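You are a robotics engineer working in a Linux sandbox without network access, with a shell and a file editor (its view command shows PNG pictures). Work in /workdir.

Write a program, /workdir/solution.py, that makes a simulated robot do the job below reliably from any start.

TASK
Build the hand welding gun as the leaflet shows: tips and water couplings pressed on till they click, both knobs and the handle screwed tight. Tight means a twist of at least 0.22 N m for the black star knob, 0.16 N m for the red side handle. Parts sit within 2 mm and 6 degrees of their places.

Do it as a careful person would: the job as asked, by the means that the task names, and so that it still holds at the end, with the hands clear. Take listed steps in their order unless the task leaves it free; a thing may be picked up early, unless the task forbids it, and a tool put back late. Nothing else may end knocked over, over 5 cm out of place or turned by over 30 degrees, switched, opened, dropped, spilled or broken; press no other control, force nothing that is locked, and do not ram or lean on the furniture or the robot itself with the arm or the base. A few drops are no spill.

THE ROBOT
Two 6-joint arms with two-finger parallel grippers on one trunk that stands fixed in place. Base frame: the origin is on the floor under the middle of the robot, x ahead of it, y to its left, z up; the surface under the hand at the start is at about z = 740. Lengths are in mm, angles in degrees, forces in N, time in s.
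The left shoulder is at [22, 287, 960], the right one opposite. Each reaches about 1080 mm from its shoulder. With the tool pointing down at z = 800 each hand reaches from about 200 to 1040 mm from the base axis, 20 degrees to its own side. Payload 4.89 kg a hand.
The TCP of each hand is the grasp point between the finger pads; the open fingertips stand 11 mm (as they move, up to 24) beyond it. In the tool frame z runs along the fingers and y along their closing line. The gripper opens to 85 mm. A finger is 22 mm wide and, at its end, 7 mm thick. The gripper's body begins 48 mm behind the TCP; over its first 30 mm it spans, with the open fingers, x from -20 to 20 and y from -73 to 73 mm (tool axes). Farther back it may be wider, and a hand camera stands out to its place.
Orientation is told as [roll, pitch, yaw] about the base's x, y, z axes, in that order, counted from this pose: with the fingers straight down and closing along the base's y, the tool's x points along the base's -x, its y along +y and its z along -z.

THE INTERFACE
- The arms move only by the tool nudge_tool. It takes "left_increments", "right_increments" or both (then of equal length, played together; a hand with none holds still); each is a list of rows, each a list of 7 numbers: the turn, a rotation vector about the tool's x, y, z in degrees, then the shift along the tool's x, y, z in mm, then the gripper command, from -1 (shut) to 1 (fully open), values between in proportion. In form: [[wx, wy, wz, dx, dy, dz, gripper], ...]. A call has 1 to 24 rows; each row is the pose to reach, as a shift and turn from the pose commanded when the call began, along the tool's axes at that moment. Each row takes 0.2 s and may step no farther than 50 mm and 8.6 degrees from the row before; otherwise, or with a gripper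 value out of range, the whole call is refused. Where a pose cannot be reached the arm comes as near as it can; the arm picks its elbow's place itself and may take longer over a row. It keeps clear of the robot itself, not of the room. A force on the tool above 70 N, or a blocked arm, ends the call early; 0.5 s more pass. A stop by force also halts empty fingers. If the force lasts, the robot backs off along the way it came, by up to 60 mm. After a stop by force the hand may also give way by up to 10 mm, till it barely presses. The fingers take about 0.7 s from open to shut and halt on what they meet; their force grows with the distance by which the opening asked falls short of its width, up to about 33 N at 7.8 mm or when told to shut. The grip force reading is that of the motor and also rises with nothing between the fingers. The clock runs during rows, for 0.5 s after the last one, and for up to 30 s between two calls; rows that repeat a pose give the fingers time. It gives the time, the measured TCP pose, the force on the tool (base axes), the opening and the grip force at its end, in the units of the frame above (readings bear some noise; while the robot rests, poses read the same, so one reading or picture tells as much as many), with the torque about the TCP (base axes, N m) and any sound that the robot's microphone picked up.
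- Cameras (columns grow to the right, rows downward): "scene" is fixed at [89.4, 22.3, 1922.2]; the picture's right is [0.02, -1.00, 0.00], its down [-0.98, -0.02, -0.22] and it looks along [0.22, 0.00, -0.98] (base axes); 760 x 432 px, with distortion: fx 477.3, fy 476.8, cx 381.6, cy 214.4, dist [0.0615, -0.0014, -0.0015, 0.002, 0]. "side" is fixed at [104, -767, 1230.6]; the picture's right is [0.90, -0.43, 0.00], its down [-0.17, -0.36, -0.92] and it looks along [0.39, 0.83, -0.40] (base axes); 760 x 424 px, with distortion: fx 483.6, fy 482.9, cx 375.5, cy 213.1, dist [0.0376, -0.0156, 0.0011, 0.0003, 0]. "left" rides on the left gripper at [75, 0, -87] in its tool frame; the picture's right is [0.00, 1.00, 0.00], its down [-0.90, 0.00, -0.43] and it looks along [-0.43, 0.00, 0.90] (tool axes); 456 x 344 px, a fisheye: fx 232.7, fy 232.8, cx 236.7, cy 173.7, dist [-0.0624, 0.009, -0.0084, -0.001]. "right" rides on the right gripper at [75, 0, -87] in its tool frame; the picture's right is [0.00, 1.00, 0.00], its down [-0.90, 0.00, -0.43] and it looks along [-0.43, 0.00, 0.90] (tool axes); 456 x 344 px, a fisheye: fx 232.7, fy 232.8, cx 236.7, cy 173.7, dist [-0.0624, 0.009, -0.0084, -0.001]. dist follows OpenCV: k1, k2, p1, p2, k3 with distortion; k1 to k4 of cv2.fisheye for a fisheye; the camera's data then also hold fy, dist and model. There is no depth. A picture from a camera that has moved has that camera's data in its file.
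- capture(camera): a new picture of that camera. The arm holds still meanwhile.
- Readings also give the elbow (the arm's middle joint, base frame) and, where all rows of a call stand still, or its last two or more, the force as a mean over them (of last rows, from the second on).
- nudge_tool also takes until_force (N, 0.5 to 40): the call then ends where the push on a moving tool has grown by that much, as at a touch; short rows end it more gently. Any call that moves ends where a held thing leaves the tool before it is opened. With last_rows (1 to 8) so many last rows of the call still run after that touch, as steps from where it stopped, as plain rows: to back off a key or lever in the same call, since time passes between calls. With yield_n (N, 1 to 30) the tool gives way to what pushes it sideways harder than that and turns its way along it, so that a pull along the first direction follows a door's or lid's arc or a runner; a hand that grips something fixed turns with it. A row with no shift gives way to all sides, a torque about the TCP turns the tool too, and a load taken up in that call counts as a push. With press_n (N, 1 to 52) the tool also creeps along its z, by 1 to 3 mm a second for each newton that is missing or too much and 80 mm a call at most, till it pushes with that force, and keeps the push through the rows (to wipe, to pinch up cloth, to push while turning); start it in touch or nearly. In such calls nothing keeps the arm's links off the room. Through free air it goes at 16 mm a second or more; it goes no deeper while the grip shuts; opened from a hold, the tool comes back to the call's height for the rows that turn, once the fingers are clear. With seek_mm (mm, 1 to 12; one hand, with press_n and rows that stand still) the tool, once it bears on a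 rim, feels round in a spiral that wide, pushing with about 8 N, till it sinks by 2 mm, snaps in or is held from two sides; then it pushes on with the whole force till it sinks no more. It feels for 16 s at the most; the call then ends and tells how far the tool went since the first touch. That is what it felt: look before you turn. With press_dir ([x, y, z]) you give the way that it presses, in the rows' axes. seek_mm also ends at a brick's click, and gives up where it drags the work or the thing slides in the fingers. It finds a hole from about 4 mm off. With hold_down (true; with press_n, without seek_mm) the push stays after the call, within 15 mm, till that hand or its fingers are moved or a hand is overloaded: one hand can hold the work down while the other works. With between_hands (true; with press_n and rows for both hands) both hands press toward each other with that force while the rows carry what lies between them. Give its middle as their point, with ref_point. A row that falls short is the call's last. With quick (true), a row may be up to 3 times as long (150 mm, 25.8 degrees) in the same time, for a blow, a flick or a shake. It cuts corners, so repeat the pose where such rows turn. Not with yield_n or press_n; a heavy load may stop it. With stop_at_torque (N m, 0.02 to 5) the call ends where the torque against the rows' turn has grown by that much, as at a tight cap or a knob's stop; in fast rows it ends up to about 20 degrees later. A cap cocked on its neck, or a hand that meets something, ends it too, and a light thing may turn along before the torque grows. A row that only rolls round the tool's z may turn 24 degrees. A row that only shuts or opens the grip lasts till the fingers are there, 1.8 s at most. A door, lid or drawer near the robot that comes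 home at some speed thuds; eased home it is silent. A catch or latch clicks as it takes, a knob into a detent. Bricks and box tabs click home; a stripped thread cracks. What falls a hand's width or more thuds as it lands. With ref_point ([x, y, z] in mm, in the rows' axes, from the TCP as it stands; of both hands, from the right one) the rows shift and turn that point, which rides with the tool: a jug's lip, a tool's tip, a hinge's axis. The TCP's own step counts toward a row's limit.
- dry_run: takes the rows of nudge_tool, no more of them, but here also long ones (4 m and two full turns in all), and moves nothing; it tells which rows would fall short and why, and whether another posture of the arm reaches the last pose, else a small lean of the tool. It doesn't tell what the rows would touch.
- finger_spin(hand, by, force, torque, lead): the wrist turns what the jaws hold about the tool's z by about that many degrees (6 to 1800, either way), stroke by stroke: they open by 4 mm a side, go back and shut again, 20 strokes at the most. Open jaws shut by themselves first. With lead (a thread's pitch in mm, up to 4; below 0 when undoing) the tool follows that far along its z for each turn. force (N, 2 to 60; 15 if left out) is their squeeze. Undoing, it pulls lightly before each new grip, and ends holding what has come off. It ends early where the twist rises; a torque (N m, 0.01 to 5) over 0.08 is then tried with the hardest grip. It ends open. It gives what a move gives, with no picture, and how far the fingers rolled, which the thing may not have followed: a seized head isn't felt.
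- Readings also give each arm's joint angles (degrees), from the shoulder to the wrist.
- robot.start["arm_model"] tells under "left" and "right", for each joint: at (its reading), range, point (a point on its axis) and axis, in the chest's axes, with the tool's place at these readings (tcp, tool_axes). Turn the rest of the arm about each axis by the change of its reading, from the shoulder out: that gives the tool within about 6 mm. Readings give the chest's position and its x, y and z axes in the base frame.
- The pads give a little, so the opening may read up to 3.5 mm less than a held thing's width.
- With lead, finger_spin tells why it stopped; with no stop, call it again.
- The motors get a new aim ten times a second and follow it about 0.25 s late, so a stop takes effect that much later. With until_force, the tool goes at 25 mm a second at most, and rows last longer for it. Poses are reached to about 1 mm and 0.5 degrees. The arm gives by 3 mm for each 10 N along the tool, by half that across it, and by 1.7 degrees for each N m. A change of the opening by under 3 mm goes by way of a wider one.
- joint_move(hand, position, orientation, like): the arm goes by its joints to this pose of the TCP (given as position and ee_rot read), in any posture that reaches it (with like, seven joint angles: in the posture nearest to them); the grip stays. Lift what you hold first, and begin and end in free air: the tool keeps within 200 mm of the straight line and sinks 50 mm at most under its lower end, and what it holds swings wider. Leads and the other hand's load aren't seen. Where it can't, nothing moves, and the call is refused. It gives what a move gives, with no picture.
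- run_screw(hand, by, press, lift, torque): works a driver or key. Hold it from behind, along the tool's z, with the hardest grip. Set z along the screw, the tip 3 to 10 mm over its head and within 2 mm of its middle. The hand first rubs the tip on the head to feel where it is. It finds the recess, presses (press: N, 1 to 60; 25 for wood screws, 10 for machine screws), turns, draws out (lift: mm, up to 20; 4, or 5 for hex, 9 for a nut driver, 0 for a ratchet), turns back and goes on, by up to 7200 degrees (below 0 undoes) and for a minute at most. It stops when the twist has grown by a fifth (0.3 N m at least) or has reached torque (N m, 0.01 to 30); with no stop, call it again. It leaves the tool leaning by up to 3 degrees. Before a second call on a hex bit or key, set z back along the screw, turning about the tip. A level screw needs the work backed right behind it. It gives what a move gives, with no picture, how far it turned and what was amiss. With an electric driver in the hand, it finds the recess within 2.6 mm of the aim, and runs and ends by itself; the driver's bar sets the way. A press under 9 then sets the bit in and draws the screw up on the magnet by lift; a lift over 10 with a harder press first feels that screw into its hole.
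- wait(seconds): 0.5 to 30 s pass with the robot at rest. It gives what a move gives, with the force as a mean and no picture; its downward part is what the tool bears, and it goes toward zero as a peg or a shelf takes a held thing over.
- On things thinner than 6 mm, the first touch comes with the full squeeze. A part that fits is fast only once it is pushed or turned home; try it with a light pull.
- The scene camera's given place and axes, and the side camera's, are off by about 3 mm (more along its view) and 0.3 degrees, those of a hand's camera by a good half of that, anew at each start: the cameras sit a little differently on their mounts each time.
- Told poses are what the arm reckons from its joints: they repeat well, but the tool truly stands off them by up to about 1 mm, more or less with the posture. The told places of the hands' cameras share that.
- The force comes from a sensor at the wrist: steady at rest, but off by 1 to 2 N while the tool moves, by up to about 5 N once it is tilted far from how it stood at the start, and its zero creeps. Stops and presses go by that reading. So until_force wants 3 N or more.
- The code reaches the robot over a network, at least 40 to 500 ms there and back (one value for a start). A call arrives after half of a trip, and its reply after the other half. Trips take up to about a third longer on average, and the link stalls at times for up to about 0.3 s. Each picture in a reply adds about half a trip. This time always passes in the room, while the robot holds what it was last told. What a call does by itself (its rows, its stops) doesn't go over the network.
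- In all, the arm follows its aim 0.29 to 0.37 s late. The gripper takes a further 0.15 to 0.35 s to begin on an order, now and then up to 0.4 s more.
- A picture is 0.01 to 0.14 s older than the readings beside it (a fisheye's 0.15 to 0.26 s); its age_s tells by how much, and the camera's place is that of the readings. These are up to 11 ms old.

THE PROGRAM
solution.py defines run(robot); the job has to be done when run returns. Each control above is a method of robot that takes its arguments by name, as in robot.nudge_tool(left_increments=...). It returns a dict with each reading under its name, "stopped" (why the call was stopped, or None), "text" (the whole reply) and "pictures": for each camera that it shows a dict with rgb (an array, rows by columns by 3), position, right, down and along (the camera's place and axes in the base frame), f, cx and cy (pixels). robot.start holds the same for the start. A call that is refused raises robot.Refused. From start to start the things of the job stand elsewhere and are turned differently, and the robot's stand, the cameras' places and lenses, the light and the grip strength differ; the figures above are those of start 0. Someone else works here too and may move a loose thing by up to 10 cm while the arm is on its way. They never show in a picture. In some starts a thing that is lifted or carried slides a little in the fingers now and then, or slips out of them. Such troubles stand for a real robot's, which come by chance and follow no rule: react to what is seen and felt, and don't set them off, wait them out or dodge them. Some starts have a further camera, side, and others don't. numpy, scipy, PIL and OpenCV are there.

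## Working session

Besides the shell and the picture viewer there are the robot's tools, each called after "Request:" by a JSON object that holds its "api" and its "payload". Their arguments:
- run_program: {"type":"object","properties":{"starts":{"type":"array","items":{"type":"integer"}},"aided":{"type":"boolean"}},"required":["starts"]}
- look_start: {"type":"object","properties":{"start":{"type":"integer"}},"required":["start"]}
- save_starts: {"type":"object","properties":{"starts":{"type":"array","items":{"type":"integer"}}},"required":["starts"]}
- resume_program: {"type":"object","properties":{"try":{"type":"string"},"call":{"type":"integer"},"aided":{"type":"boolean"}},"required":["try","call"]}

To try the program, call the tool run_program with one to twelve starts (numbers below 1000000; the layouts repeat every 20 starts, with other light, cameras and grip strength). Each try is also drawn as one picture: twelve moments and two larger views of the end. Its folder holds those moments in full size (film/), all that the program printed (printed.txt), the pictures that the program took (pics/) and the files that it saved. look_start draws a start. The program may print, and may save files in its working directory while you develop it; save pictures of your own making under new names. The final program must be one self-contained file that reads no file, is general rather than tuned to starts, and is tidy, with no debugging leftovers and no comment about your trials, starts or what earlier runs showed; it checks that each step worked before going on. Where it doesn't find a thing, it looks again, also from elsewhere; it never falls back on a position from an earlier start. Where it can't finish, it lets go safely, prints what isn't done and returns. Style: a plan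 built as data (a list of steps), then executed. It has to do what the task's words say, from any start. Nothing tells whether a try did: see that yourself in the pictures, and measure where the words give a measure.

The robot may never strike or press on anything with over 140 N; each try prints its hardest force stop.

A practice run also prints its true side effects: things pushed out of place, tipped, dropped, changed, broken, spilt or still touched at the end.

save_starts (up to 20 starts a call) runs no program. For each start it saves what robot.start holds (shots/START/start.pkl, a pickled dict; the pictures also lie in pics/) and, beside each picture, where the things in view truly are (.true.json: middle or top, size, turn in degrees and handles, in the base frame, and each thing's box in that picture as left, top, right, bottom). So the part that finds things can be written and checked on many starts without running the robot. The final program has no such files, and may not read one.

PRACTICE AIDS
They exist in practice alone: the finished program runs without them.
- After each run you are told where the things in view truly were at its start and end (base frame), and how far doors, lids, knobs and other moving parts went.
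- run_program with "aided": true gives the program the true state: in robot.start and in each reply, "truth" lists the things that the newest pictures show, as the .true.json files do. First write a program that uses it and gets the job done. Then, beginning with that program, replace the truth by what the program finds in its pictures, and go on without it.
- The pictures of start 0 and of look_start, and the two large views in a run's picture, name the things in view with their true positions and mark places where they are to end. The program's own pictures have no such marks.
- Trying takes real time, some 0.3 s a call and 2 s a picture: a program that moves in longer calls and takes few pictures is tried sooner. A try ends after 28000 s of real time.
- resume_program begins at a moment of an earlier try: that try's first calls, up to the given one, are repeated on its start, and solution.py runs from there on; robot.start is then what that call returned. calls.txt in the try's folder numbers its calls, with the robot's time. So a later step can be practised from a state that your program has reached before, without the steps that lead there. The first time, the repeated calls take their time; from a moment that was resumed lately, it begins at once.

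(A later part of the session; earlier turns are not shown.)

View /workdir/m0.png

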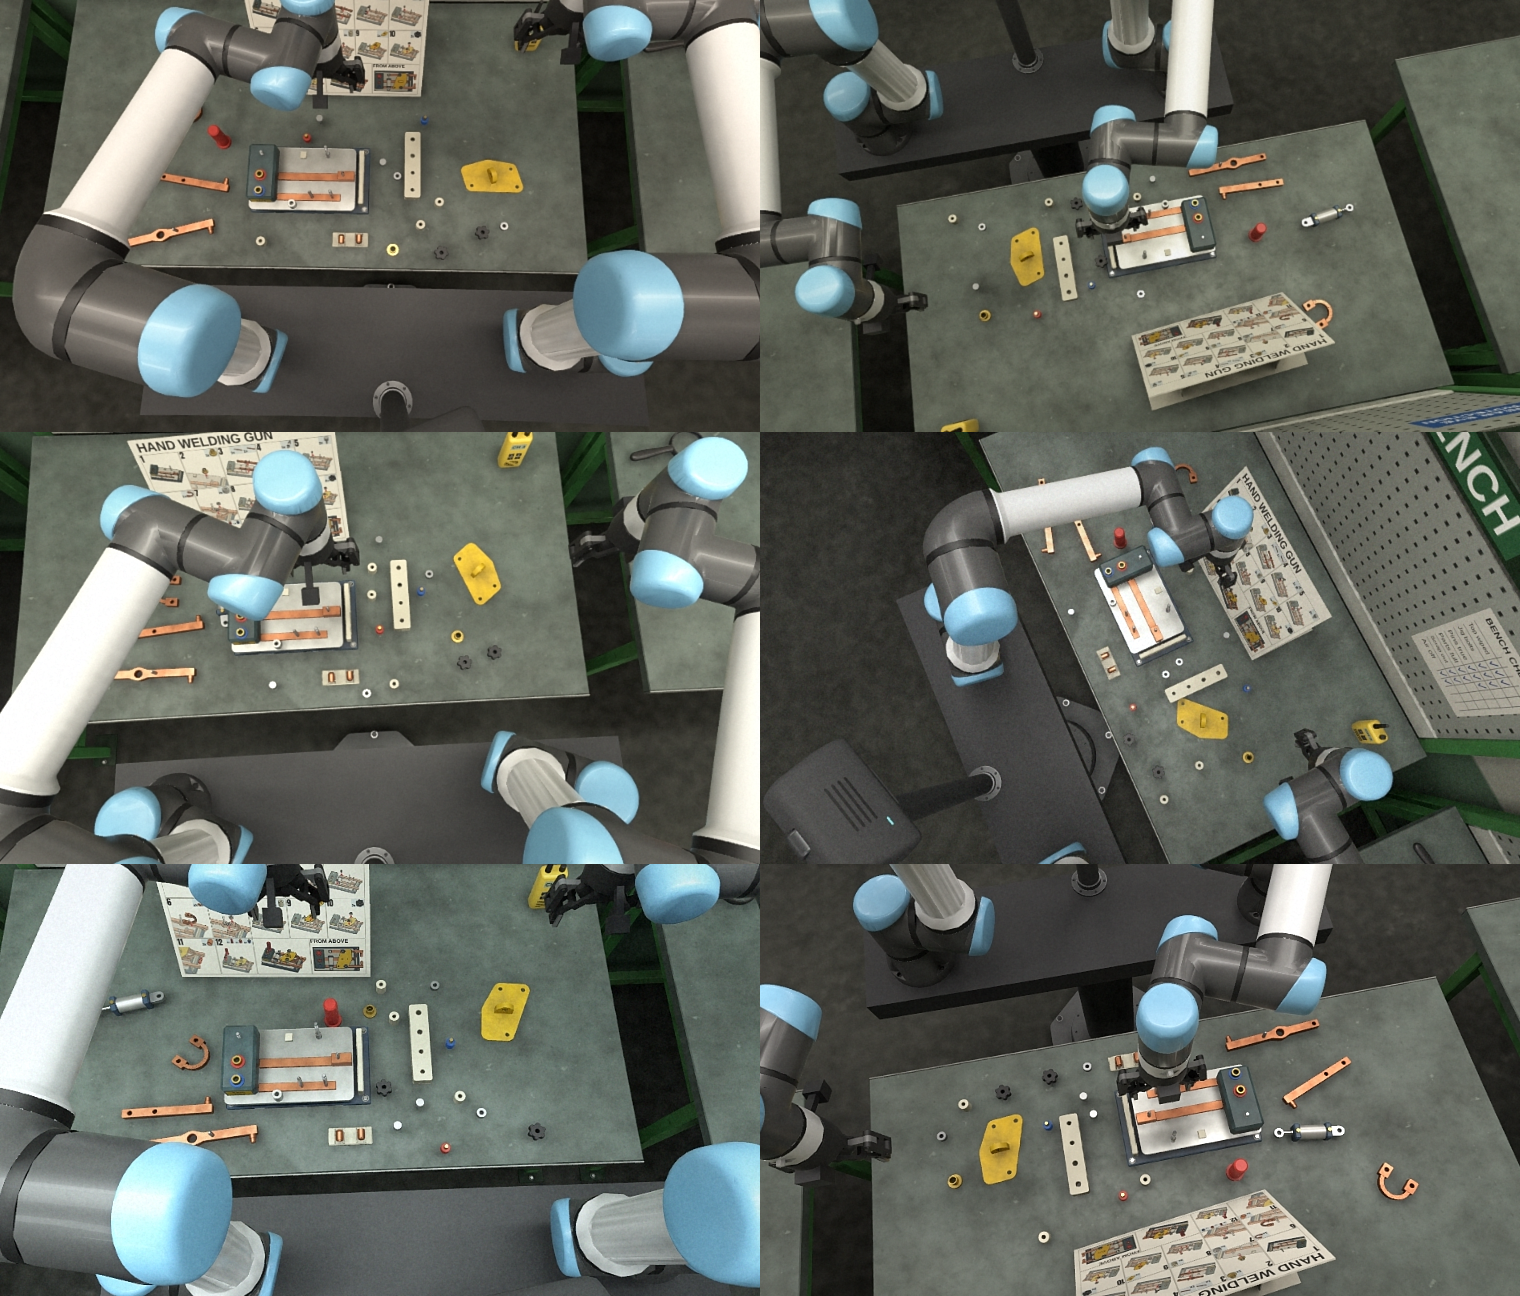

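```bash
mkdir -p /workdir/dev && cd /workdir && cat > dev/cam.py <<'EOF'
import numpy as np, cv2, json, pickle
from PIL import Image
def load(path):
    c=json.load(open(path.replace('.png','.json')))
    for k in ('position','right','down','along','dist'): c[k]=np.array(c[k],float)
    c['rgb']=np.array(Image.open(path).convert('RGB'))
    return c
def Rc(c): return np.array([c['right'],c['down'],c['along']],float)
def proj(c,P):
    P=np.asarray(P,float); q=(P-c['position'])@Rc(c).T
    x,y,z=q[...,0],q[...,1],q[...,2]; d=c['dist']
    if c['model']=='fisheye':
        r=np.hypot(x,y)+1e-12; t=np.arctan2(r,z); t2=t*t
        td=t*(1+t2*(d[0]+t2*(d[1]+t2*(d[2]+t2*d[3]))))
        u,v=x/r*td,y/r*td
    else:
        x=x/z;y=y/z;r2=x*x+y*y;k=1+r2*(d[0]+r2*(d[1]+r2*d[4]))
        u=x*k+2*d[2]*x*y+d[3]*(r2+2*x*x); v=y*k+d[2]*(r2+2*y*y)+2*d[3]*x*y
    return np.stack([u*c['f']+c['cx'],v*c['fy']+c['cy']],-1)
def ray(c,uv):
    uv=np.asarray(uv,float); u=(uv[...,0]-c['cx'])/c['f']; v=(uv[...,1]-c['cy'])/c['fy']; d=c['dist']
    if c['model']=='fisheye':
        td=np.hypot(u,v)+1e-12; t=td.copy()
        for _ in range(15):
            t2=t*t; t=td/(1+t2*(d[0]+t2*(d[1]+t2*(d[2]+t2*d[3]))))
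        q=np.stack([u/td*np.sin(t),v/td*np.sin(t),np.cos(t)],-1)
    else:
        x,y=u.copy(),v.copy()
        for _ in range(15):
            r2=x*x+y*y;k=1+r2*(d[0]+r2*(d[1]+r2*d[4]))
            x,y=(u-2*d[2]*x*y-d[3]*(r2+2*x*x))/k,(v-d[2]*(r2+2*y*y)-2*d[3]*x*y)/k
        q=np.stack([x,y,np.ones_like(x)],-1); q/=np.linalg.norm(q,axis=-1,keepdims=True)
    return q@Rc(c)
def onz(c,uv,z):
    r=ray(c,uv); return c['position']+r*((z-c['position'][2])/r[...,2])[...,None]
def tri(obs):
    A=np.zeros((3,3));b=np.zeros(3)
    for c,uv in obs:
        r=ray(c,uv);M=np.eye(3)-np.outer(r,r);A+=M;b+=M@c['position']
    return np.linalg.solve(A,b)
def warp(c,o,eu,ev,w,h,res):
    U,V=np.meshgrid(np.arange(w)*res,np.arange(h)*res)
    P=np.asarray(o,float)+U[...,None]*np.asarray(eu,float)+V[...,None]*np.asarray(ev,float)
    uv=proj(c,P).astype(np.float32)
    return cv2.remap(c['rgb'],uv[...,0],uv[...,1],cv2.INTER_CUBIC)
EOF
python3 -c "
import sys; sys.path.insert(0,'dev')
from cam import *
sc=load('shots/0/pics/000_scene.png'); sd=load('shots/0/pics/000_side.png'); L=load('shots/0/pics/000_left.png')
print(onz(sc,[422,96],740),onz(sd,[488,240],740),onz(L,[134,182],740),onz(L,[365,181],740),onz(sd,[552,240],740))
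for uv in [(250,146),(370,150),(248,210),(369,213)]: print(onz(sc,uv,745))
r=ray(sd,[558,126]); 
for y in (-50,-60,-70): print(sd['position']+r*(y-sd['position'][1])/r[1])
for s in range(20):
    d=pickle.load(open(f'shots/{s}/start.pkl','rb'))
    print(s,d['left_position'],d['left_ee_rot'],d['right_position'],d['right_ee_rot'],d['chest position'],d['pictures']['scene']['position'],d['pictures']['left']['f'],d['pictures']['left']['rgb'].shape,d['pictures']['left']['model'],d['pictures']['right']['f'])
"
```

```text
[679.39391935 -74.96902139 740.        ] [747.96923486   2.9354664  740.        ] [681.15064533 -78.82391623 740.        ] [679.9133208  427.38781125 740.        ] [877.03789185 -57.59961112 740.        ]
[528.00054487 372.11248236 745.        ]
[523.34719202  60.27076303 745.        ]
[357.36911852 364.37359197 745.        ]
[355.1642374   58.92673779 745.        ]
[850.2642624  -50.         999.40154521]
[ 839.85611369  -60.         1002.62607038]
[ 829.44796498  -70.         1005.85059555]
0 [542.5, 140.4, 1056.7] [0.0, 0.0, 0.0] [605.5, -278.7, 1103.7] [0.0, 0.0, -0.1] [0.1, -0.0, 960.0] [  89.4   22.3 1922.2] 232.7 (344, 456, 3) fisheye 232.7
1 [539.9, 150.4, 1108.3] [0.0, 0.0, 0.1] [619.8, -309.9, 1100.4] [0.0, 0.1, 0.0] [0.1, -0.1, 960.0] [ 841.5  151.4 2292.3] 232.7 (344, 456, 3) fisheye 232.7
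2 [470.3, 64.7, 1125.1] [0.0, -0.1, 0.0] [470.7, -436.2, 1097.4] [-0.1, 0.0, 0.0] [0.1, 0.2, 960.2] [ 160.4  -28.  1939.9] 232.7 (344, 456, 3) fisheye 232.7
3 [656.2, 230.8, 1026.6] [0.0, -0.1, -0.1] [625.1, -256.8, 1116.9] [0.0, 0.0, 0.0] [-0.1, -0.0, 960.0] [ 339.9  -58.6 2272.4] 232.7 (344, 456, 3) fisheye 232.7
4 [566.1, 189.8, 1118.3] [0.2, -0.1, 0.0] [546.6, -287.4, 1101.5] [0.0, 0.0, 0.0] [-0.1, 0.1, 959.8] [  17.6   64.4 1896.9] 232.7 (344, 456, 3) fisheye 232.7
5 [559.1, 43.7, 1033.5] [0.0, 0.0, 0.2] [595.2, -454.2, 1071.3] [0.0, 0.1, 0.1] [-0.0, 0.0, 960.2] [ 846.6  -41.2 1915.1] 232.7 (344, 456, 3) fisheye 232.7
6 [473.4, 32.8, 1106.9] [0.0, 0.0, 0.2] [624.7, -448.0, 1065.0] [0.0, 0.0, 0.0] [-0.0, -0.0, 959.9] [  91.2 -779.9 1480.7] 232.7 (344, 456, 3) fisheye 232.7
7 [612.6, 287.2, 1073.9] [-0.1, -0.1, 0.1] [539.0, -260.3, 1046.3] [0.0, 0.1, 0.1] [0.1, -0.1, 960.1] [ 126.7  125.9 1918.5] 232.7 (344, 456, 3) fisheye 232.7
8 [497.7, 324.9, 1129.2] [0.0, 0.0, 0.0] [584.1, -152.4, 1101.9] [0.0, 0.0, -0.1] [0.1, -0.0, 960.0] [  73.   149.7 1832.1] 232.7 (344, 456, 3) fisheye 232.7
9 [547.8, 117.5, 1124.9] [0.0, 0.0, 0.0] [658.6, -369.5, 1033.7] [-0.2, -0.1, 0.0] [0.1, -0.1, 960.0] [ 860.1  175.3 2282.7] 232.7 (344, 456, 3) fisheye 232.7
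10 [540.6, 148.9, 1028.7] [0.0, -0.1, 0.0] [516.0, -219.3, 1122.1] [0.0, 0.0, 0.0] [-0.1, 0.1, 960.1] [ 746.1  -19.8 1853.7] 232.7 (344, 456, 3) fisheye 232.7
11 [580.6, 226.8, 1096.4] [0.0, 0.0, 0.0] [599.7, -229.3, 1103.0] [0.0, 0.0, 0.0] [0.1, -0.0, 959.9] [ 161.9  -65.2 1872.2] 232.7 (344, 456, 3) fisheye 232.7
12 [543.3, 138.8, 1022.4] [0.0, 0.0, 0.0] [622.2, -487.5, 1053.6] [0.0, 0.0, 0.0] [0.0, -0.1, 960.0] [ 727.8 -266.3 1940.8] 232.7 (344, 456, 3) fisheye 232.7
13 [538.8, 155.0, 1101.7] [-0.1, 0.0, 0.1] [566.7, -248.3, 1025.5] [0.0, 0.0, 0.0] [-0.0, 0.0, 960.0] [ 200.4  -37.6 1928.6] 232.7 (344, 456, 3) fisheye 232.7
14 [581.6, 284.1, 1046.1] [0.0, 0.0, 0.0] [531.0, -180.4, 1088.3] [0.0, 0.0, 0.0] [-0.0, 0.0, 960.1] [ 119.7 1276.8 1261.7] 232.7 (344, 456, 3) fisheye 232.7
15 [544.8, 130.4, 1073.6] [0.0, 0.0, 0.1] [549.8, -309.6, 1082.1] [0.0, -0.1, 0.0] [-0.3, -0.2, 960.0] [ 825.5  -68.  1892.6] 232.7 (344, 456, 3) fisheye 232.7
16 [592.8, 174.3, 1110.9] [0.0, 0.0, 0.0] [556.4, -243.0, 1060.0] [0.0, 0.0, 0.1] [0.0, -0.1, 960.0] [ 144.   -78.1 1887.4] 232.7 (344, 456, 3) fisheye 232.7
17 [515.9, 219.1, 1068.6] [0.0, 0.0, 0.0] [696.5, -325.0, 1049.7] [0.0, 0.0, 0.0] [-0.1, -0.1, 960.1] [ 313.8  188.7 1996.2] 232.7 (344, 456, 3) fisheye 232.7
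18 [545.4, 264.2, 1122.6] [-0.1, 0.0, 0.1] [496.3, -260.7, 1094.9] [0.0, 0.0, 0.0] [0.1, 0.0, 960.1] [ 449.4  133.  1968.9] 232.7 (344, 456, 3) fisheye 232.7
19 [516.2, 219.7, 1070.6] [0.0, -0.1, 0.0] [567.3, -240.9, 1115.2] [0.0, 0.0, 0.0] [0.1, 0.0, 959.8] [  55.5  -31.3 1949.9] 232.7 (344, 456, 3) fisheye 232.7
```

```bash
cd /workdir && cat > dev/base.py <<'EOF'
import numpy as np, cv2, pickle, time, os
from scipy.spatial.transform import Rotation as Rot
R0=np.diag([-1.,1.,-1.])
def rot(rpy): return Rot.from_euler('xyz',rpy,degrees=True).as_matrix()@R0
class Bot:
    def __init__(s,robot):
        s.r=robot; s.last=robot.start; s.g={'left':1.,'right':1.}
    def pose(s,h): return np.array(s.last[h+'_position'],float),rot(s.last[h+'_ee_rot'])
    def rows(s,h,p,R,step=45,astep=8,n=None):
        p0,Ra=s.pose(h); d=Ra.T@(np.array(p,float)-p0); w=Rot.from_matrix(Ra.T@R).as_rotvec(degrees=True)
        n=n or max(1,int(np.ceil(max(np.linalg.norm(d)/step,np.linalg.norm(w)/astep))))
        return [[*map(float,w*k/n),*map(float,d*k/n),s.g[h]] for k in range(1,n+1)]
    def go(s,h,p,R=None,g=None,step=45,hold=1,**kw):
        if R is None: R=s.pose(h)[1]
        elif np.ndim(R)==1: R=rot(R)
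        if g is not None: s.g[h]=g
        while True:
            r=s.rows(h,p,R,step)
            more=len(r)+hold>24
            r=r[:22] if more else r+[r[-1]]*hold
            s.last=s.r.nudge_tool(**{h+'_increments':r},**kw)
            if s.last['stopped']: print('STOP',s.last['stopped']); break
            if not more: break
        q,Rq=s.pose(h)
        print(h,'t',s.last['time_s'],'to',np.round(p,1),'err',np.round(q-p,2),np.round(Rot.from_matrix(Rq@R.T).as_rotvec(degrees=True),2),'F',s.last[h+'_ft_force'],'w',s.last[h+'_gripper_width'],'J',s.last[h+'_joint angles'])
        return s.last
    def cap(s,c):
        r=s.r.capture(camera=c); return r['pictures'][c]
EOF
cat dev/base.py > solution.py; cat >> solution.py <<'EOF'
def run(robot):
    print(os.getcwd(),os.listdir('.'),dir(robot))
    b=Bot(robot)
    up=np.array([0.463,0,0.886]); n=np.array([-0.886,0,0.463]); o=np.array([680.,0,740])
    r=b.go('left',[542,140,1056],[0,0,0]); print(r['text'],r.keys(),r['pictures'].keys())
    r=robot.capture(camera='left'); print(r['text'],r.keys())
    b.go('right',[500,-500,1100])
    R=rot([0,-45,0]); print(R)
    for v,ys in ((260,(380,280,180,80,-20)),(175,(-20,80,180,280,380)),(95,(380,280,180,80,-20))):
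        for y in ys:
            p=o+up*v+n*38+[0,y,0]
            b.go('left',p,R)
            b.cap('left')
    b.go('left',[560,100,950],[0,-20,0])
    b.go('left',[480,210,950],[0,0,0]); b.cap('left')
    for x in (440,500,560):
        for y in (340,260,180,100):
            b.go('left',[x,y,850],[0,0,0]); b.cap('left')
EOF
```

```text
(no output)
```

Request:
{"api": "run_program", "payload": {"starts": [0], "aided": true}}

```text
start 0: the program ran to its end; ended at 66 s after 60 calls; force stops 1, the hardest at 97 N; side effects: none; picture: runs/002_start0/film.png
truly, at the start (base frame, mm): flanged bush middle [261.0, 3.0, 750.0], turned -161.0 degrees; short copper arm middle [435.0, 513.0, 748.0], turned -99.0 degrees; long copper arm middle [288.0, 561.0, 760.0], turned -75.0 degrees; air cylinder middle [461.0, 681.0, 759.0], turned -79.0 degrees; clevis pin middle [482.0, 31.0, 758.0], turned -167.0 degrees; clevis pin middle [599.0, 198.0, 758.0], turned -19.0 degrees; copper shunt middle [621.0, 543.0, 747.0], turned -136.0 degrees; steel collar middle [326.0, -276.0, 746.0], turned 78.0 degrees; steel collar middle [453.0, -7.0, 746.0], turned -77.0 degrees; nylon spacer middle [275.0, 330.0, 753.0], turned 104.0 degrees; nylon spacer middle [382.0, -113.0, 753.0], turned -148.0 degrees; nylon spacer middle [324.0, -66.0, 753.0], turned 175.0 degrees; yellow side plate middle [451.0, -250.0, 758.0], turned 17.0 degrees; copper gun tip middle [285.0, 131.0, 756.0], turned -90.0 degrees; copper gun tip middle [285.0, 87.0, 756.0], turned -90.0 degrees; black star knob middle [307.0, -220.0, 751.0], turned -140.0 degrees
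truly, at the end (base frame, mm): flanged bush middle [261.0, 3.0, 750.0], turned -161.0 degrees; short copper arm middle [435.0, 513.0, 748.0], turned -99.0 degrees; long copper arm middle [288.0, 561.0, 760.0], turned -75.0 degrees; air cylinder middle [461.0, 681.0, 759.0], turned -79.0 degrees; clevis pin middle [482.0, 31.0, 758.0], turned -167.0 degrees; clevis pin middle [599.0, 198.0, 758.0], turned -19.0 degrees; copper shunt middle [621.0, 543.0, 747.0], turned -136.0 degrees; steel collar middle [326.0, -276.0, 746.0], turned 78.0 degrees; steel collar middle [453.0, -7.0, 746.0], turned -77.0 degrees; nylon spacer middle [275.0, 330.0, 753.0], turned 104.0 degrees; nylon spacer middle [382.0, -113.0, 753.0], turned -148.0 degrees; nylon spacer middle [324.0, -66.0, 753.0], turned 175.0 degrees; yellow side plate middle [451.0, -250.0, 758.0], turned 17.0 degrees; copper gun tip middle [285.0, 131.0, 756.0], turned -90.0 degrees; copper gun tip middle [285.0, 87.0, 756.0], turned -90.0 degrees; black star knob middle [307.0, -220.0, 751.0], turned -140.0 degrees
80.  841.8] err [0.38 0.   0.54] [ 0.  -0.2  0.3] F [0.5, 1.8, 0.6] w 85.1 J [12.7, 37.7, 0.0, 116.7, 198.8, 99.2, 9.2]
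left t 33.6 to [690.3  80.  841.8] err [-0.52 -0.1   0.34] [-0.  -0.1 -0.2] F [0.6, 1.7, 1.2] w 85.1 J [22.9, 41.0, 0.0, 108.0, 191.8, 105.9, 16.5]
left t 35.8 to [690.3 -20.  841.8] err [-0.02  0.1   0.24] [-0.  -0.1 -0.2] F [0.4, 2.6, 0.2] w 85.1 J [31.6, 45.7, 0.0, 96.4, 182.7, 111.7, 23.3]
left t 38.3 to [560 100 950] err [0.3 0.  0.1] [-0.09  0.1   0.27] F [0.5, 1.0, 0.4] w 85.1 J [22.7, 13.0, 0.0, 112.6, 144.1, 97.5, 21.7]
left t 40.2 to [480 210 950] err [0.3 0.2 0.4] [-0.1  0.2  0.1] F [0.0, -0.9, 0.7] w 85.1 J [9.9, 1.2, 0.0, 118.2, 119.2, 89.8, 9.9]
left t 42.5 to [440 340 850] err [0.2 0.2 0.1] [ 0.  -0.1  0. ] F [0.2, -0.7, 0.6] w 85.1 J [-8.3, 0.6, 0.0, 137.9, 138.5, 90.0, -8.3]
left t 44.4 to [440 260 850] err [ 0.   0.  -1.3] [ 0.2 -0.1  0. ] F [0.2, 0.7, 0.1] w 85.1 J [4.0, 4.0, 0.0, 134.4, 138.5, 90.2, 4.0]
left t 46.3 to [440 180 850] err [-0.7 -0.3  0.9] [ 0.2 -0.1  0. ] F [0.2, 0.3, 0.2] w 85.1 J [15.1, 8.4, 0.0, 128.8, 137.2, 90.2, 15.1]
left t 48.2 to [440 100 850] err [0.5 0.4 0.1] [-0.3  0.4  0. ] F [0.1, -0.3, 0.1] w 85.1 J [24.2, 14.2, 0.0, 121.3, 135.2, 89.5, 24.2]
left t 50.8 to [500 340 850] err [0.7 0.  0.6] [-0.3 -0.2 -0. ] F [-0.3, -0.4, 0.7] w 85.1 J [-7.3, 8.2, 0.0, 129.1, 137.5, 89.7, -7.3]
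left t 52.7 to [500 260 850] err [-0.5 -0.2 -0.7] [ 0.4 -0.1  0. ] F [0.4, 0.2, 0.7] w 85.1 J [3.6, 10.9, 0.0, 126.0, 136.9, 90.4, 3.6]
left t 54.7 to [500 180 850] err [-0.3 -0.4  0.1] [-0.2  0.1 -0.3] F [-0.3, -0.1, 0.4] w 85.1 J [13.1, 14.6, 0.0, 120.8, 135.3, 89.8, 12.7]
STOP stopped in row 3 (left hand): the force on the tool passed its limit at 97 N (the readings are from after the stop); the commanded pose is now the measured one
left t 57.0 to [500 100 850] err [ 1.  30.7 -1.8] [2.9  0.31 0.39] F [-0.5, 3.6, 1.7] w 85.1 J [19.8, 18.5, 0.0, 115.2, 132.4, 92.6, 20.1]
left t 59.5 to [560 340 850] err [-0.2  1.6 -0.4] [-0.3  0.1 -0.2] F [-0.3, -0.5, 0.2] w 85.1 J [-6.6, 15.3, 0.0, 120.0, 135.1, 89.7, -6.7]
left t 61.4 to [560 260 850] err [ 0.4  0.3 -0.3] [-0.   0.1  0.3] F [-0.3, 0.0, 0.0] w 85.1 J [2.9, 17.5, 0.0, 116.8, 134.2, 90.0, 3.2]
left t 63.2 to [560 180 850] err [ 0.2 -0.5  0.1] [ 0.   0.1 -0.1] F [-0.4, 0.0, 0.4] w 85.1 J [11.7, 20.7, 0.0, 111.9, 132.5, 90.0, 11.6]
left t 65.1 to [560 100 850] err [-0.5  0.1  0.3] [ 0.2 -0.2 -0.1] F [-0.2, 0.5, 0.1] w 85.1 J [19.7, 24.8, 0.0, 105.5, 130.5, 90.3, 19.6]
```

```bash
cd /workdir; ls runs/002_start0 runs/002_start0/pics | head -90; head -c 6000 runs/002_start0/printed.txt
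```

```text
runs/002_start0:
calls.txt
film
film.png
pics
printed.txt
solution.py

runs/002_start0/pics:
000_left.json
000_left.png
000_right.json
000_right.png
000_scene.json
000_scene.png
000_side.json
000_side.png
002_left.json
002_left.png
006_left.json
006_left.png
008_left.json
008_left.png
010_left.json
010_left.png
013_left.json
013_left.png
015_left.json
015_left.png
017_left.json
017_left.png
020_left.json
020_left.png
022_left.json
022_left.png
024_left.json
024_left.png
027_left.json
027_left.png
029_left.json
029_left.png
031_left.json
031_left.png
034_left.json
034_left.png
036_left.json
036_left.png
038_left.json
038_left.png
042_left.json
042_left.png
044_left.json
044_left.png
047_left.json
047_left.png
049_left.json
049_left.png
051_left.json
051_left.png
054_left.json
054_left.png
056_left.json
056_left.png
058_left.json
058_left.png
061_left.json
061_left.png
063_left.json
063_left.png
065_left.json
065_left.png
068_left.json
068_left.png
070_left.json
070_left.png
/workdir/runs/002_start0 ['.link', 'solution.py', 'printed.txt', 'pics'] ['Refused', '__class__', '__delattr__', '__dict__', '__dir__', '__doc__', '__eq__', '__firstlineno__', '__format__', '__ge__', '__getattr__', '__getattribute__', '__getstate__', '__gt__', '__hash__', '__init__', '__init_subclass__', '__le__', '__lt__', '__module__', '__ne__', '__new__', '__reduce__', '__reduce_ex__', '__repr__', '__setattr__', '__sizeof__', '__static_attributes__', '__str__', '__subclasshook__', '__weakref__', '_answer', '_n', 'start']
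left t 1.2 to [ 542  140 1056] err [-0.4  0.3 -0.5] [0. 0. 0.] F [-0.1, -0.9, 0.3] w 85.1 J [16.2, 7.8, 0.0, 94.5, 102.3, 90.0, 16.2]
time_s: 1.2
left_position: [541.6, 140.3, 1055.5]
left_ee_rot: [0.0, 0.0, 0.0]
left_ft_force: [-0.1, -0.9, 0.3]
left_wrist_torque: [0.13, 0.0, 0.01]
left_gripper_width: 85.1
left_gripper_force: 0.0
left_joint angles: [16.2, 7.8, 0.0, 94.5, 102.3, 90.0, 16.2]
left_elbow: [112.9, 397.0, 1380.9]
right_position: [605.5, -278.6, 1103.7]
right_ee_rot: [0.0, 0.0, -0.1]
right_ft_force: [0.0, 0.0, -0.2]
right_wrist_torque: [0.02, 0.0, 0.0]
right_gripper_width: 85.1
right_gripper_force: 0.0
right_joint angles: [0.8, 7.7, 0.0, 87.5, 95.2, 90.0, 0.8]
right_elbow: [117.0, -412.0, 1381.0]
left joints allow a turn about the tool's z of: [190.0, -150.0]
chest position: [0.1, -0.0, 960.0]
chest axes: [[1.0, 0.0, 0.0], [0.0, 1.0, 0.0], [0.0, 0.0, 1.0]] dict_keys(['stopped', 'text', 'time_s', 'left_position', 'left_ee_rot', 'left_ft_force', 'left_wrist_torque', 'left_gripper_width', 'left_gripper_force', 'left_joint angles', 'left_elbow', 'right_position', 'right_ee_rot', 'right_ft_force', 'right_wrist_torque', 'right_gripper_width', 'right_gripper_force', 'right_joint angles', 'right_elbow', "left joints allow a turn about the tool's z of", 'chest position', 'chest axes', 'truth', 'pictures']) dict_keys([])
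taken dict_keys(['stopped', 'text', 'taken', 'truth', 'pictures'])
right t 3.9 to [ 500 -500 1100] err [ 0.  -0.1 -0.4] [ 0.1 -0.1  0. ] F [-0.1, 0.1, -0.3] w 85.1 J [-27.8, -8.6, 0.0, 104.3, 95.7, 89.9, -27.7]
[[-0.70710678  0.          0.70710678]
 [ 0.          1.          0.        ]
 [-0.70710678  0.         -0.70710678]]
left t 6.7 to [766.7 380.  988. ] err [-0.71 -0.1   0.15] [ 0.21 -0.1  -0.19] F [0.9, 1.4, 0.8] w 85.1 J [-10.1, 22.0, 0.0, 110.6, 177.3, 82.9, -7.5]
left t 8.8 to [766.7 280.  988. ] err [ 0.09 -0.4   0.25] [-0.21 -0.1   0.09] F [0.8, 1.7, 0.7] w 85.1 J [0.6, 24.0, 0.0, 107.5, 176.6, 90.4, 0.6]
left t 10.8 to [766.7 180.  988. ] err [0.29 0.3  0.05] [-0.21 -0.1   0.09] F [0.7, 1.8, 1.0] w 85.1 J [10.9, 27.6, 0.0, 101.7, 173.8, 97.6, 7.9]
left t 12.9 to [766.7  80.  988. ] err [ 0.29 -0.6  -0.25] [0.28 0.4  0.08] F [0.3, 2.0, 0.6] w 85.1 J [20.3, 32.5, 0.0, 92.7, 167.9, 104.4, 14.6]
left t 15.1 to [766.7 -20.  988. ] err [-0.21  0.4   0.05] [-0.21 -0.1   0.09] F [0.8, 1.7, 0.8] w 85.1 J [28.2, 38.8, 0.0, 81.6, 161.9, 109.5, 20.9]
left t 16.9 to [727.4 -20.  912.6] err [ 0.24  0.9  -0.04] [ 0.21 -0.    0.01] F [0.9, 1.8, 1.4] w 85.1 J [29.9, 41.4, 0.0, 90.2, 172.6, 110.8, 22.0]
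left t 19.0 to [727.4  80.  912.6] err [-0.06 -0.2  -0.04] [ 0.07 -0.1  -0.13] F [0.5, 1.7, 0.7] w 85.1 J [21.6, 35.8, 0.0, 101.8, 180.7, 105.0, 15.4]
left t 21.2 to [727.4 180.  912.6] err [ 0.34 -0.6  -0.04] [ 0.07 -0.1  -0.13] F [1.0, 1.1, 0.5] w 85.1 J [11.8, 31.5, 0.0, 110.5, 186.6, 98.2, 8.2]
left t 23.4 to [727.4 280.  912.6] err [-0.36  0.6  -0.64] [-0.43  0.4  -0.12] F [0.8, 1.4, 0.5] w 85.1 J [0.4, 28.2, 0.0, 116.6, 189.5, 89.9, 0.5]
left t 25.4 to [727.4 380.  912.6] err [-0.36 -0.3   0.36] [ 0.07 -0.1   0.37] F [0.6, 1.5, 0.3] w 85.1 J [-10.8, 26.6, 0.0, 119.7, 191.0, 82.6, -7.5]
left t 27.3 to [690.3 380.  841.8] err [ 0.28  0.3  -0.46] [ 0.14 -0.2  -0.16] F [0.5, 2.1, 0.5] w 85.1 J [-12.0, 34.2, 0.0, 126.4, 205.2, 81.5, -8.7]
left t 29.4 to [690.3 280.  841.8] err [-0.52 -0.3   0.24] [ 0.14  0.3  -0.06] F [0.4, 2.0, 0.7] w 85.1 J [0.8, 35.1, 0.0, 123.0, 202.9, 90.6, 0.4]
left t 31.5 to [690.3 180.  841.8] err [0.38 0.   0.54] [ 0.  -0.2  0.3] F [0.5, 1.8, 0.6] w 85.1 J [12.7, 37.7, 0.0, 116.7, 198.8, 99.2, 9.2]
left t 33.6 to [690.3  80.  841.8] err [-0.52 -0.1   0.34] [-0.  -0.1 -0.2] F [0.6, 1.7, 1.2] w 85.1 J [22.9, 41.0, 0.0, 108.0, 191.8, 105.9, 16.5]
left t 35.8 to [690.3 -20.  841.8] err [-0.02  0.1   0.24] [-0.  -0.1 -0.2] F [0.4, 2.6, 0.2] w 85.1 J [31.6, 45.7, 0.0, 96.4, 182.7, 111.7, 23.3]
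left t 38.3 to [560 100 950] err [0.3 0.  0.1] [-0.09  0.1   0.27] F [0.5, 1.0, 0.4] w 85.1 J [22.7, 13.0, 0.0, 112.6, 144.1, 97.5, 21.7]
left t 40.2 to [480 210 950] err [0.3 0.2 0.4] [-0.1  0.2  0.1] F [0.0, -0.9, 0.7] w 85.1 J [9.9, 1.2, 0.0, 118.2, 119.2, 89.8, 9.9]
left t 42.5 to [440 340 850] err [0.2 0.2 0.1] [ 0.  -0.1  0. ] F [0.2, -0.7, 0.6] w 85.1 J [-8.3, 0.6, 0.0, 137.9, 138.5, 90.0, -8.3]
left t 44.4 to [440 260 850] err [ 0.   0.  -1.3] [ 0.2 -0.1  0. ] F [0.2, 0.7, 0.1] w 85.1 J [4.0, 4.0, 0.0, 134.4, 138.5, 90.2, 4.0]
left t 46.3 to [440 180 850] err [-0.7 -0.3  0.9] [ 0.2 -0.1  0. ] F [0.2, 0.3, 0.2] w 85.1 J [15.1, 8.4, 0.0, 128.8, 137.2, 90.2, 15.1]
left t 48.2 to [440 100 850] err [0.5 0.4 0.1] [-0.3  0.4  0. ] F [0.1, -0.3, 0.1] w 85.1 J [24.2, 14.2, 0.0, 121.3, 135.2, 89.5, 24.2]
left t 50.8 to [500 340 850] err [0.7 0.  0.6] [-0.3 -0.2 -0. ] F [-0.3, -0.4, 0.7] w 85.1 J [-7.3, 8.2, 0.0, 129.1, 137.5, 89.7, -7.3]
left t 52.7 to [500 260 850] err [-0.5 -0.2 -0.7] [ 0.4 -0.1  0. ] F [0.4, 0.2, 0.7] w 85.1 J [3.6, 10.9, 0.0, 126.0, 136.9, 90.4, 3.6]
left t 54.7 to [500 180 850] err [-0.3 -0.4  0.1] [-0.2  0.1 -0.3] F [-0.3, -0.1, 0.4] w 85.1 J [13.1, 14.6, 0.0, 120.8, 135.3, 89.8, 12.7]
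STOP stopped in row 3 (left hand): the force on the tool passed its limit at 97 N (the readings are from after the stop); the commanded pose is now the measured one
left t 57.0 to [500 100 850] err [ 1.  30.7 -1.8] [2.9  0.31 0.39] F [-0.5, 3.6, 1.7] w 85.1 J [19.8, 18.5, 0.0, 115.2, 132.4, 92.6, 20.1]
left t 59.5 to [560 340 850] err [-0.2  1.
```

View /workdir/runs/002_start0/film.png

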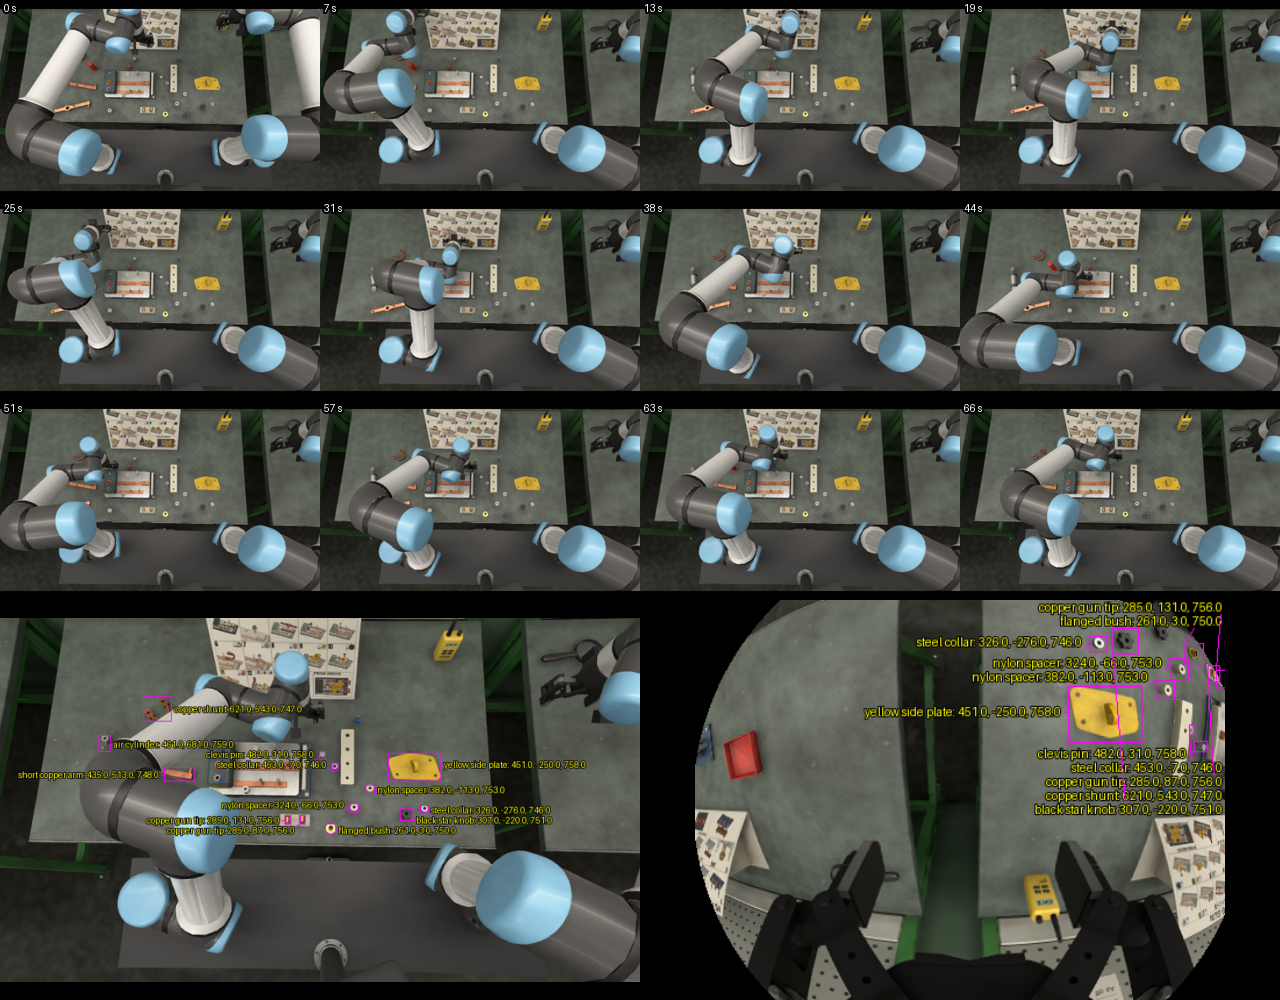

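```bash
cd /workdir; cat > dev/leaf.py <<'EOF'
import sys; sys.path.insert(0,'dev')
from cam import *
import glob
fs=sorted(glob.glob('runs/002_start0/pics/*_left.png'))[2:17]
up=np.array([0.463,0,0.886]); n=np.array([-0.886,0,0.463]); o=np.array([680.,0,740])
rows=[]
for f in fs:
    c=load(f)
    im=cv2.resize(c['rgb'][::-1,::-1],None,fx=1,fy=1)
    rows.append(im)
rows[5:10]=rows[5:10][::-1]
Image.fromarray(np.vstack([np.hstack(rows[i*5:i*5+5]) for i in range(3)])).save('t.png')
EOF
python3 dev/leaf.py
```

```text
(no output)
```

View /workdir/t.png

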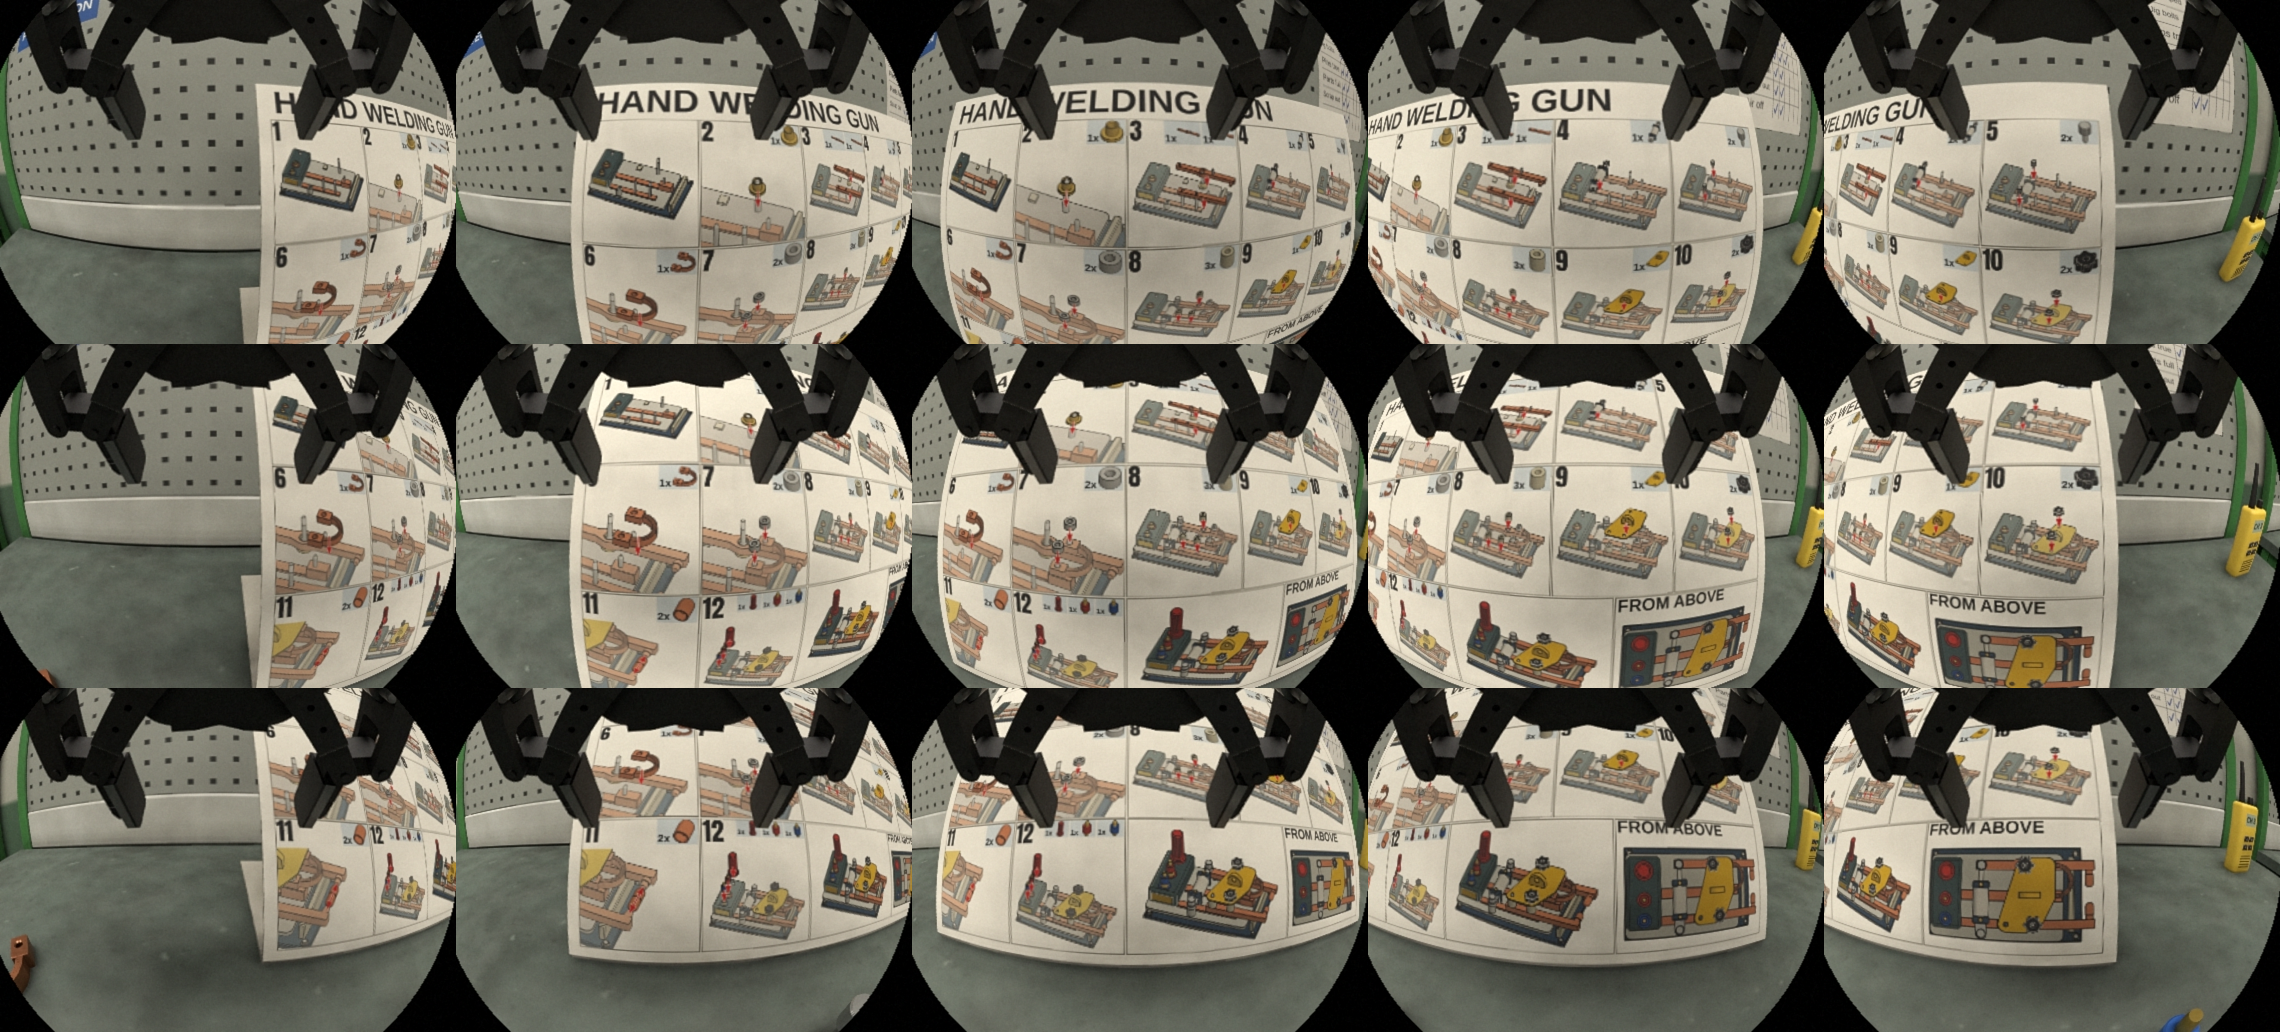

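```bash
cd /workdir; cat > dev/leaf.py <<'EOF'
import sys; sys.path.insert(0,'dev')
from cam import *
import glob
fs=sorted(glob.glob('runs/002_start0/pics/*_left.png'))[2:17]
fs[5:10]=fs[5:10][::-1]
cs=[load(f) for f in fs]
up=np.array([0.463,0,0.886]); n=np.array([-0.886,0,0.463]); o=np.array([680.,0,740])
def pan(c,y,v,w=104,h=92,res=0.2):
    return warp(c,o+up*v+[0,y,0],[0,-1,0],-up,int(w/res),int(h/res),res)
A=[pan(cs[1],312,275),pan(cs[2],240,275),pan(cs[2],170,275),pan(cs[3],95,275),pan(cs[4],20,275),pan(cs[6],312,180)]
Image.fromarray(np.vstack([np.hstack(A[:3]),np.hstack(A[3:])])).save('t.png')
A=[pan(cs[7],240,180),pan(cs[7],170,180),pan(cs[8],95,180),pan(cs[9],20,180),pan(cs[11],312,92),pan(cs[12],240,92)]
Image.fromarray(np.vstack([np.hstack(A[:3]),np.hstack(A[3:])])).save('t2.png')
A=[pan(cs[12],160,92,110,92,0.14),pan(cs[14],45,92,130,92,0.14)]
Image.fromarray(np.hstack(A)).save('t3.png')
EOF
python3 dev/leaf.py
```

```text
(no output)
```

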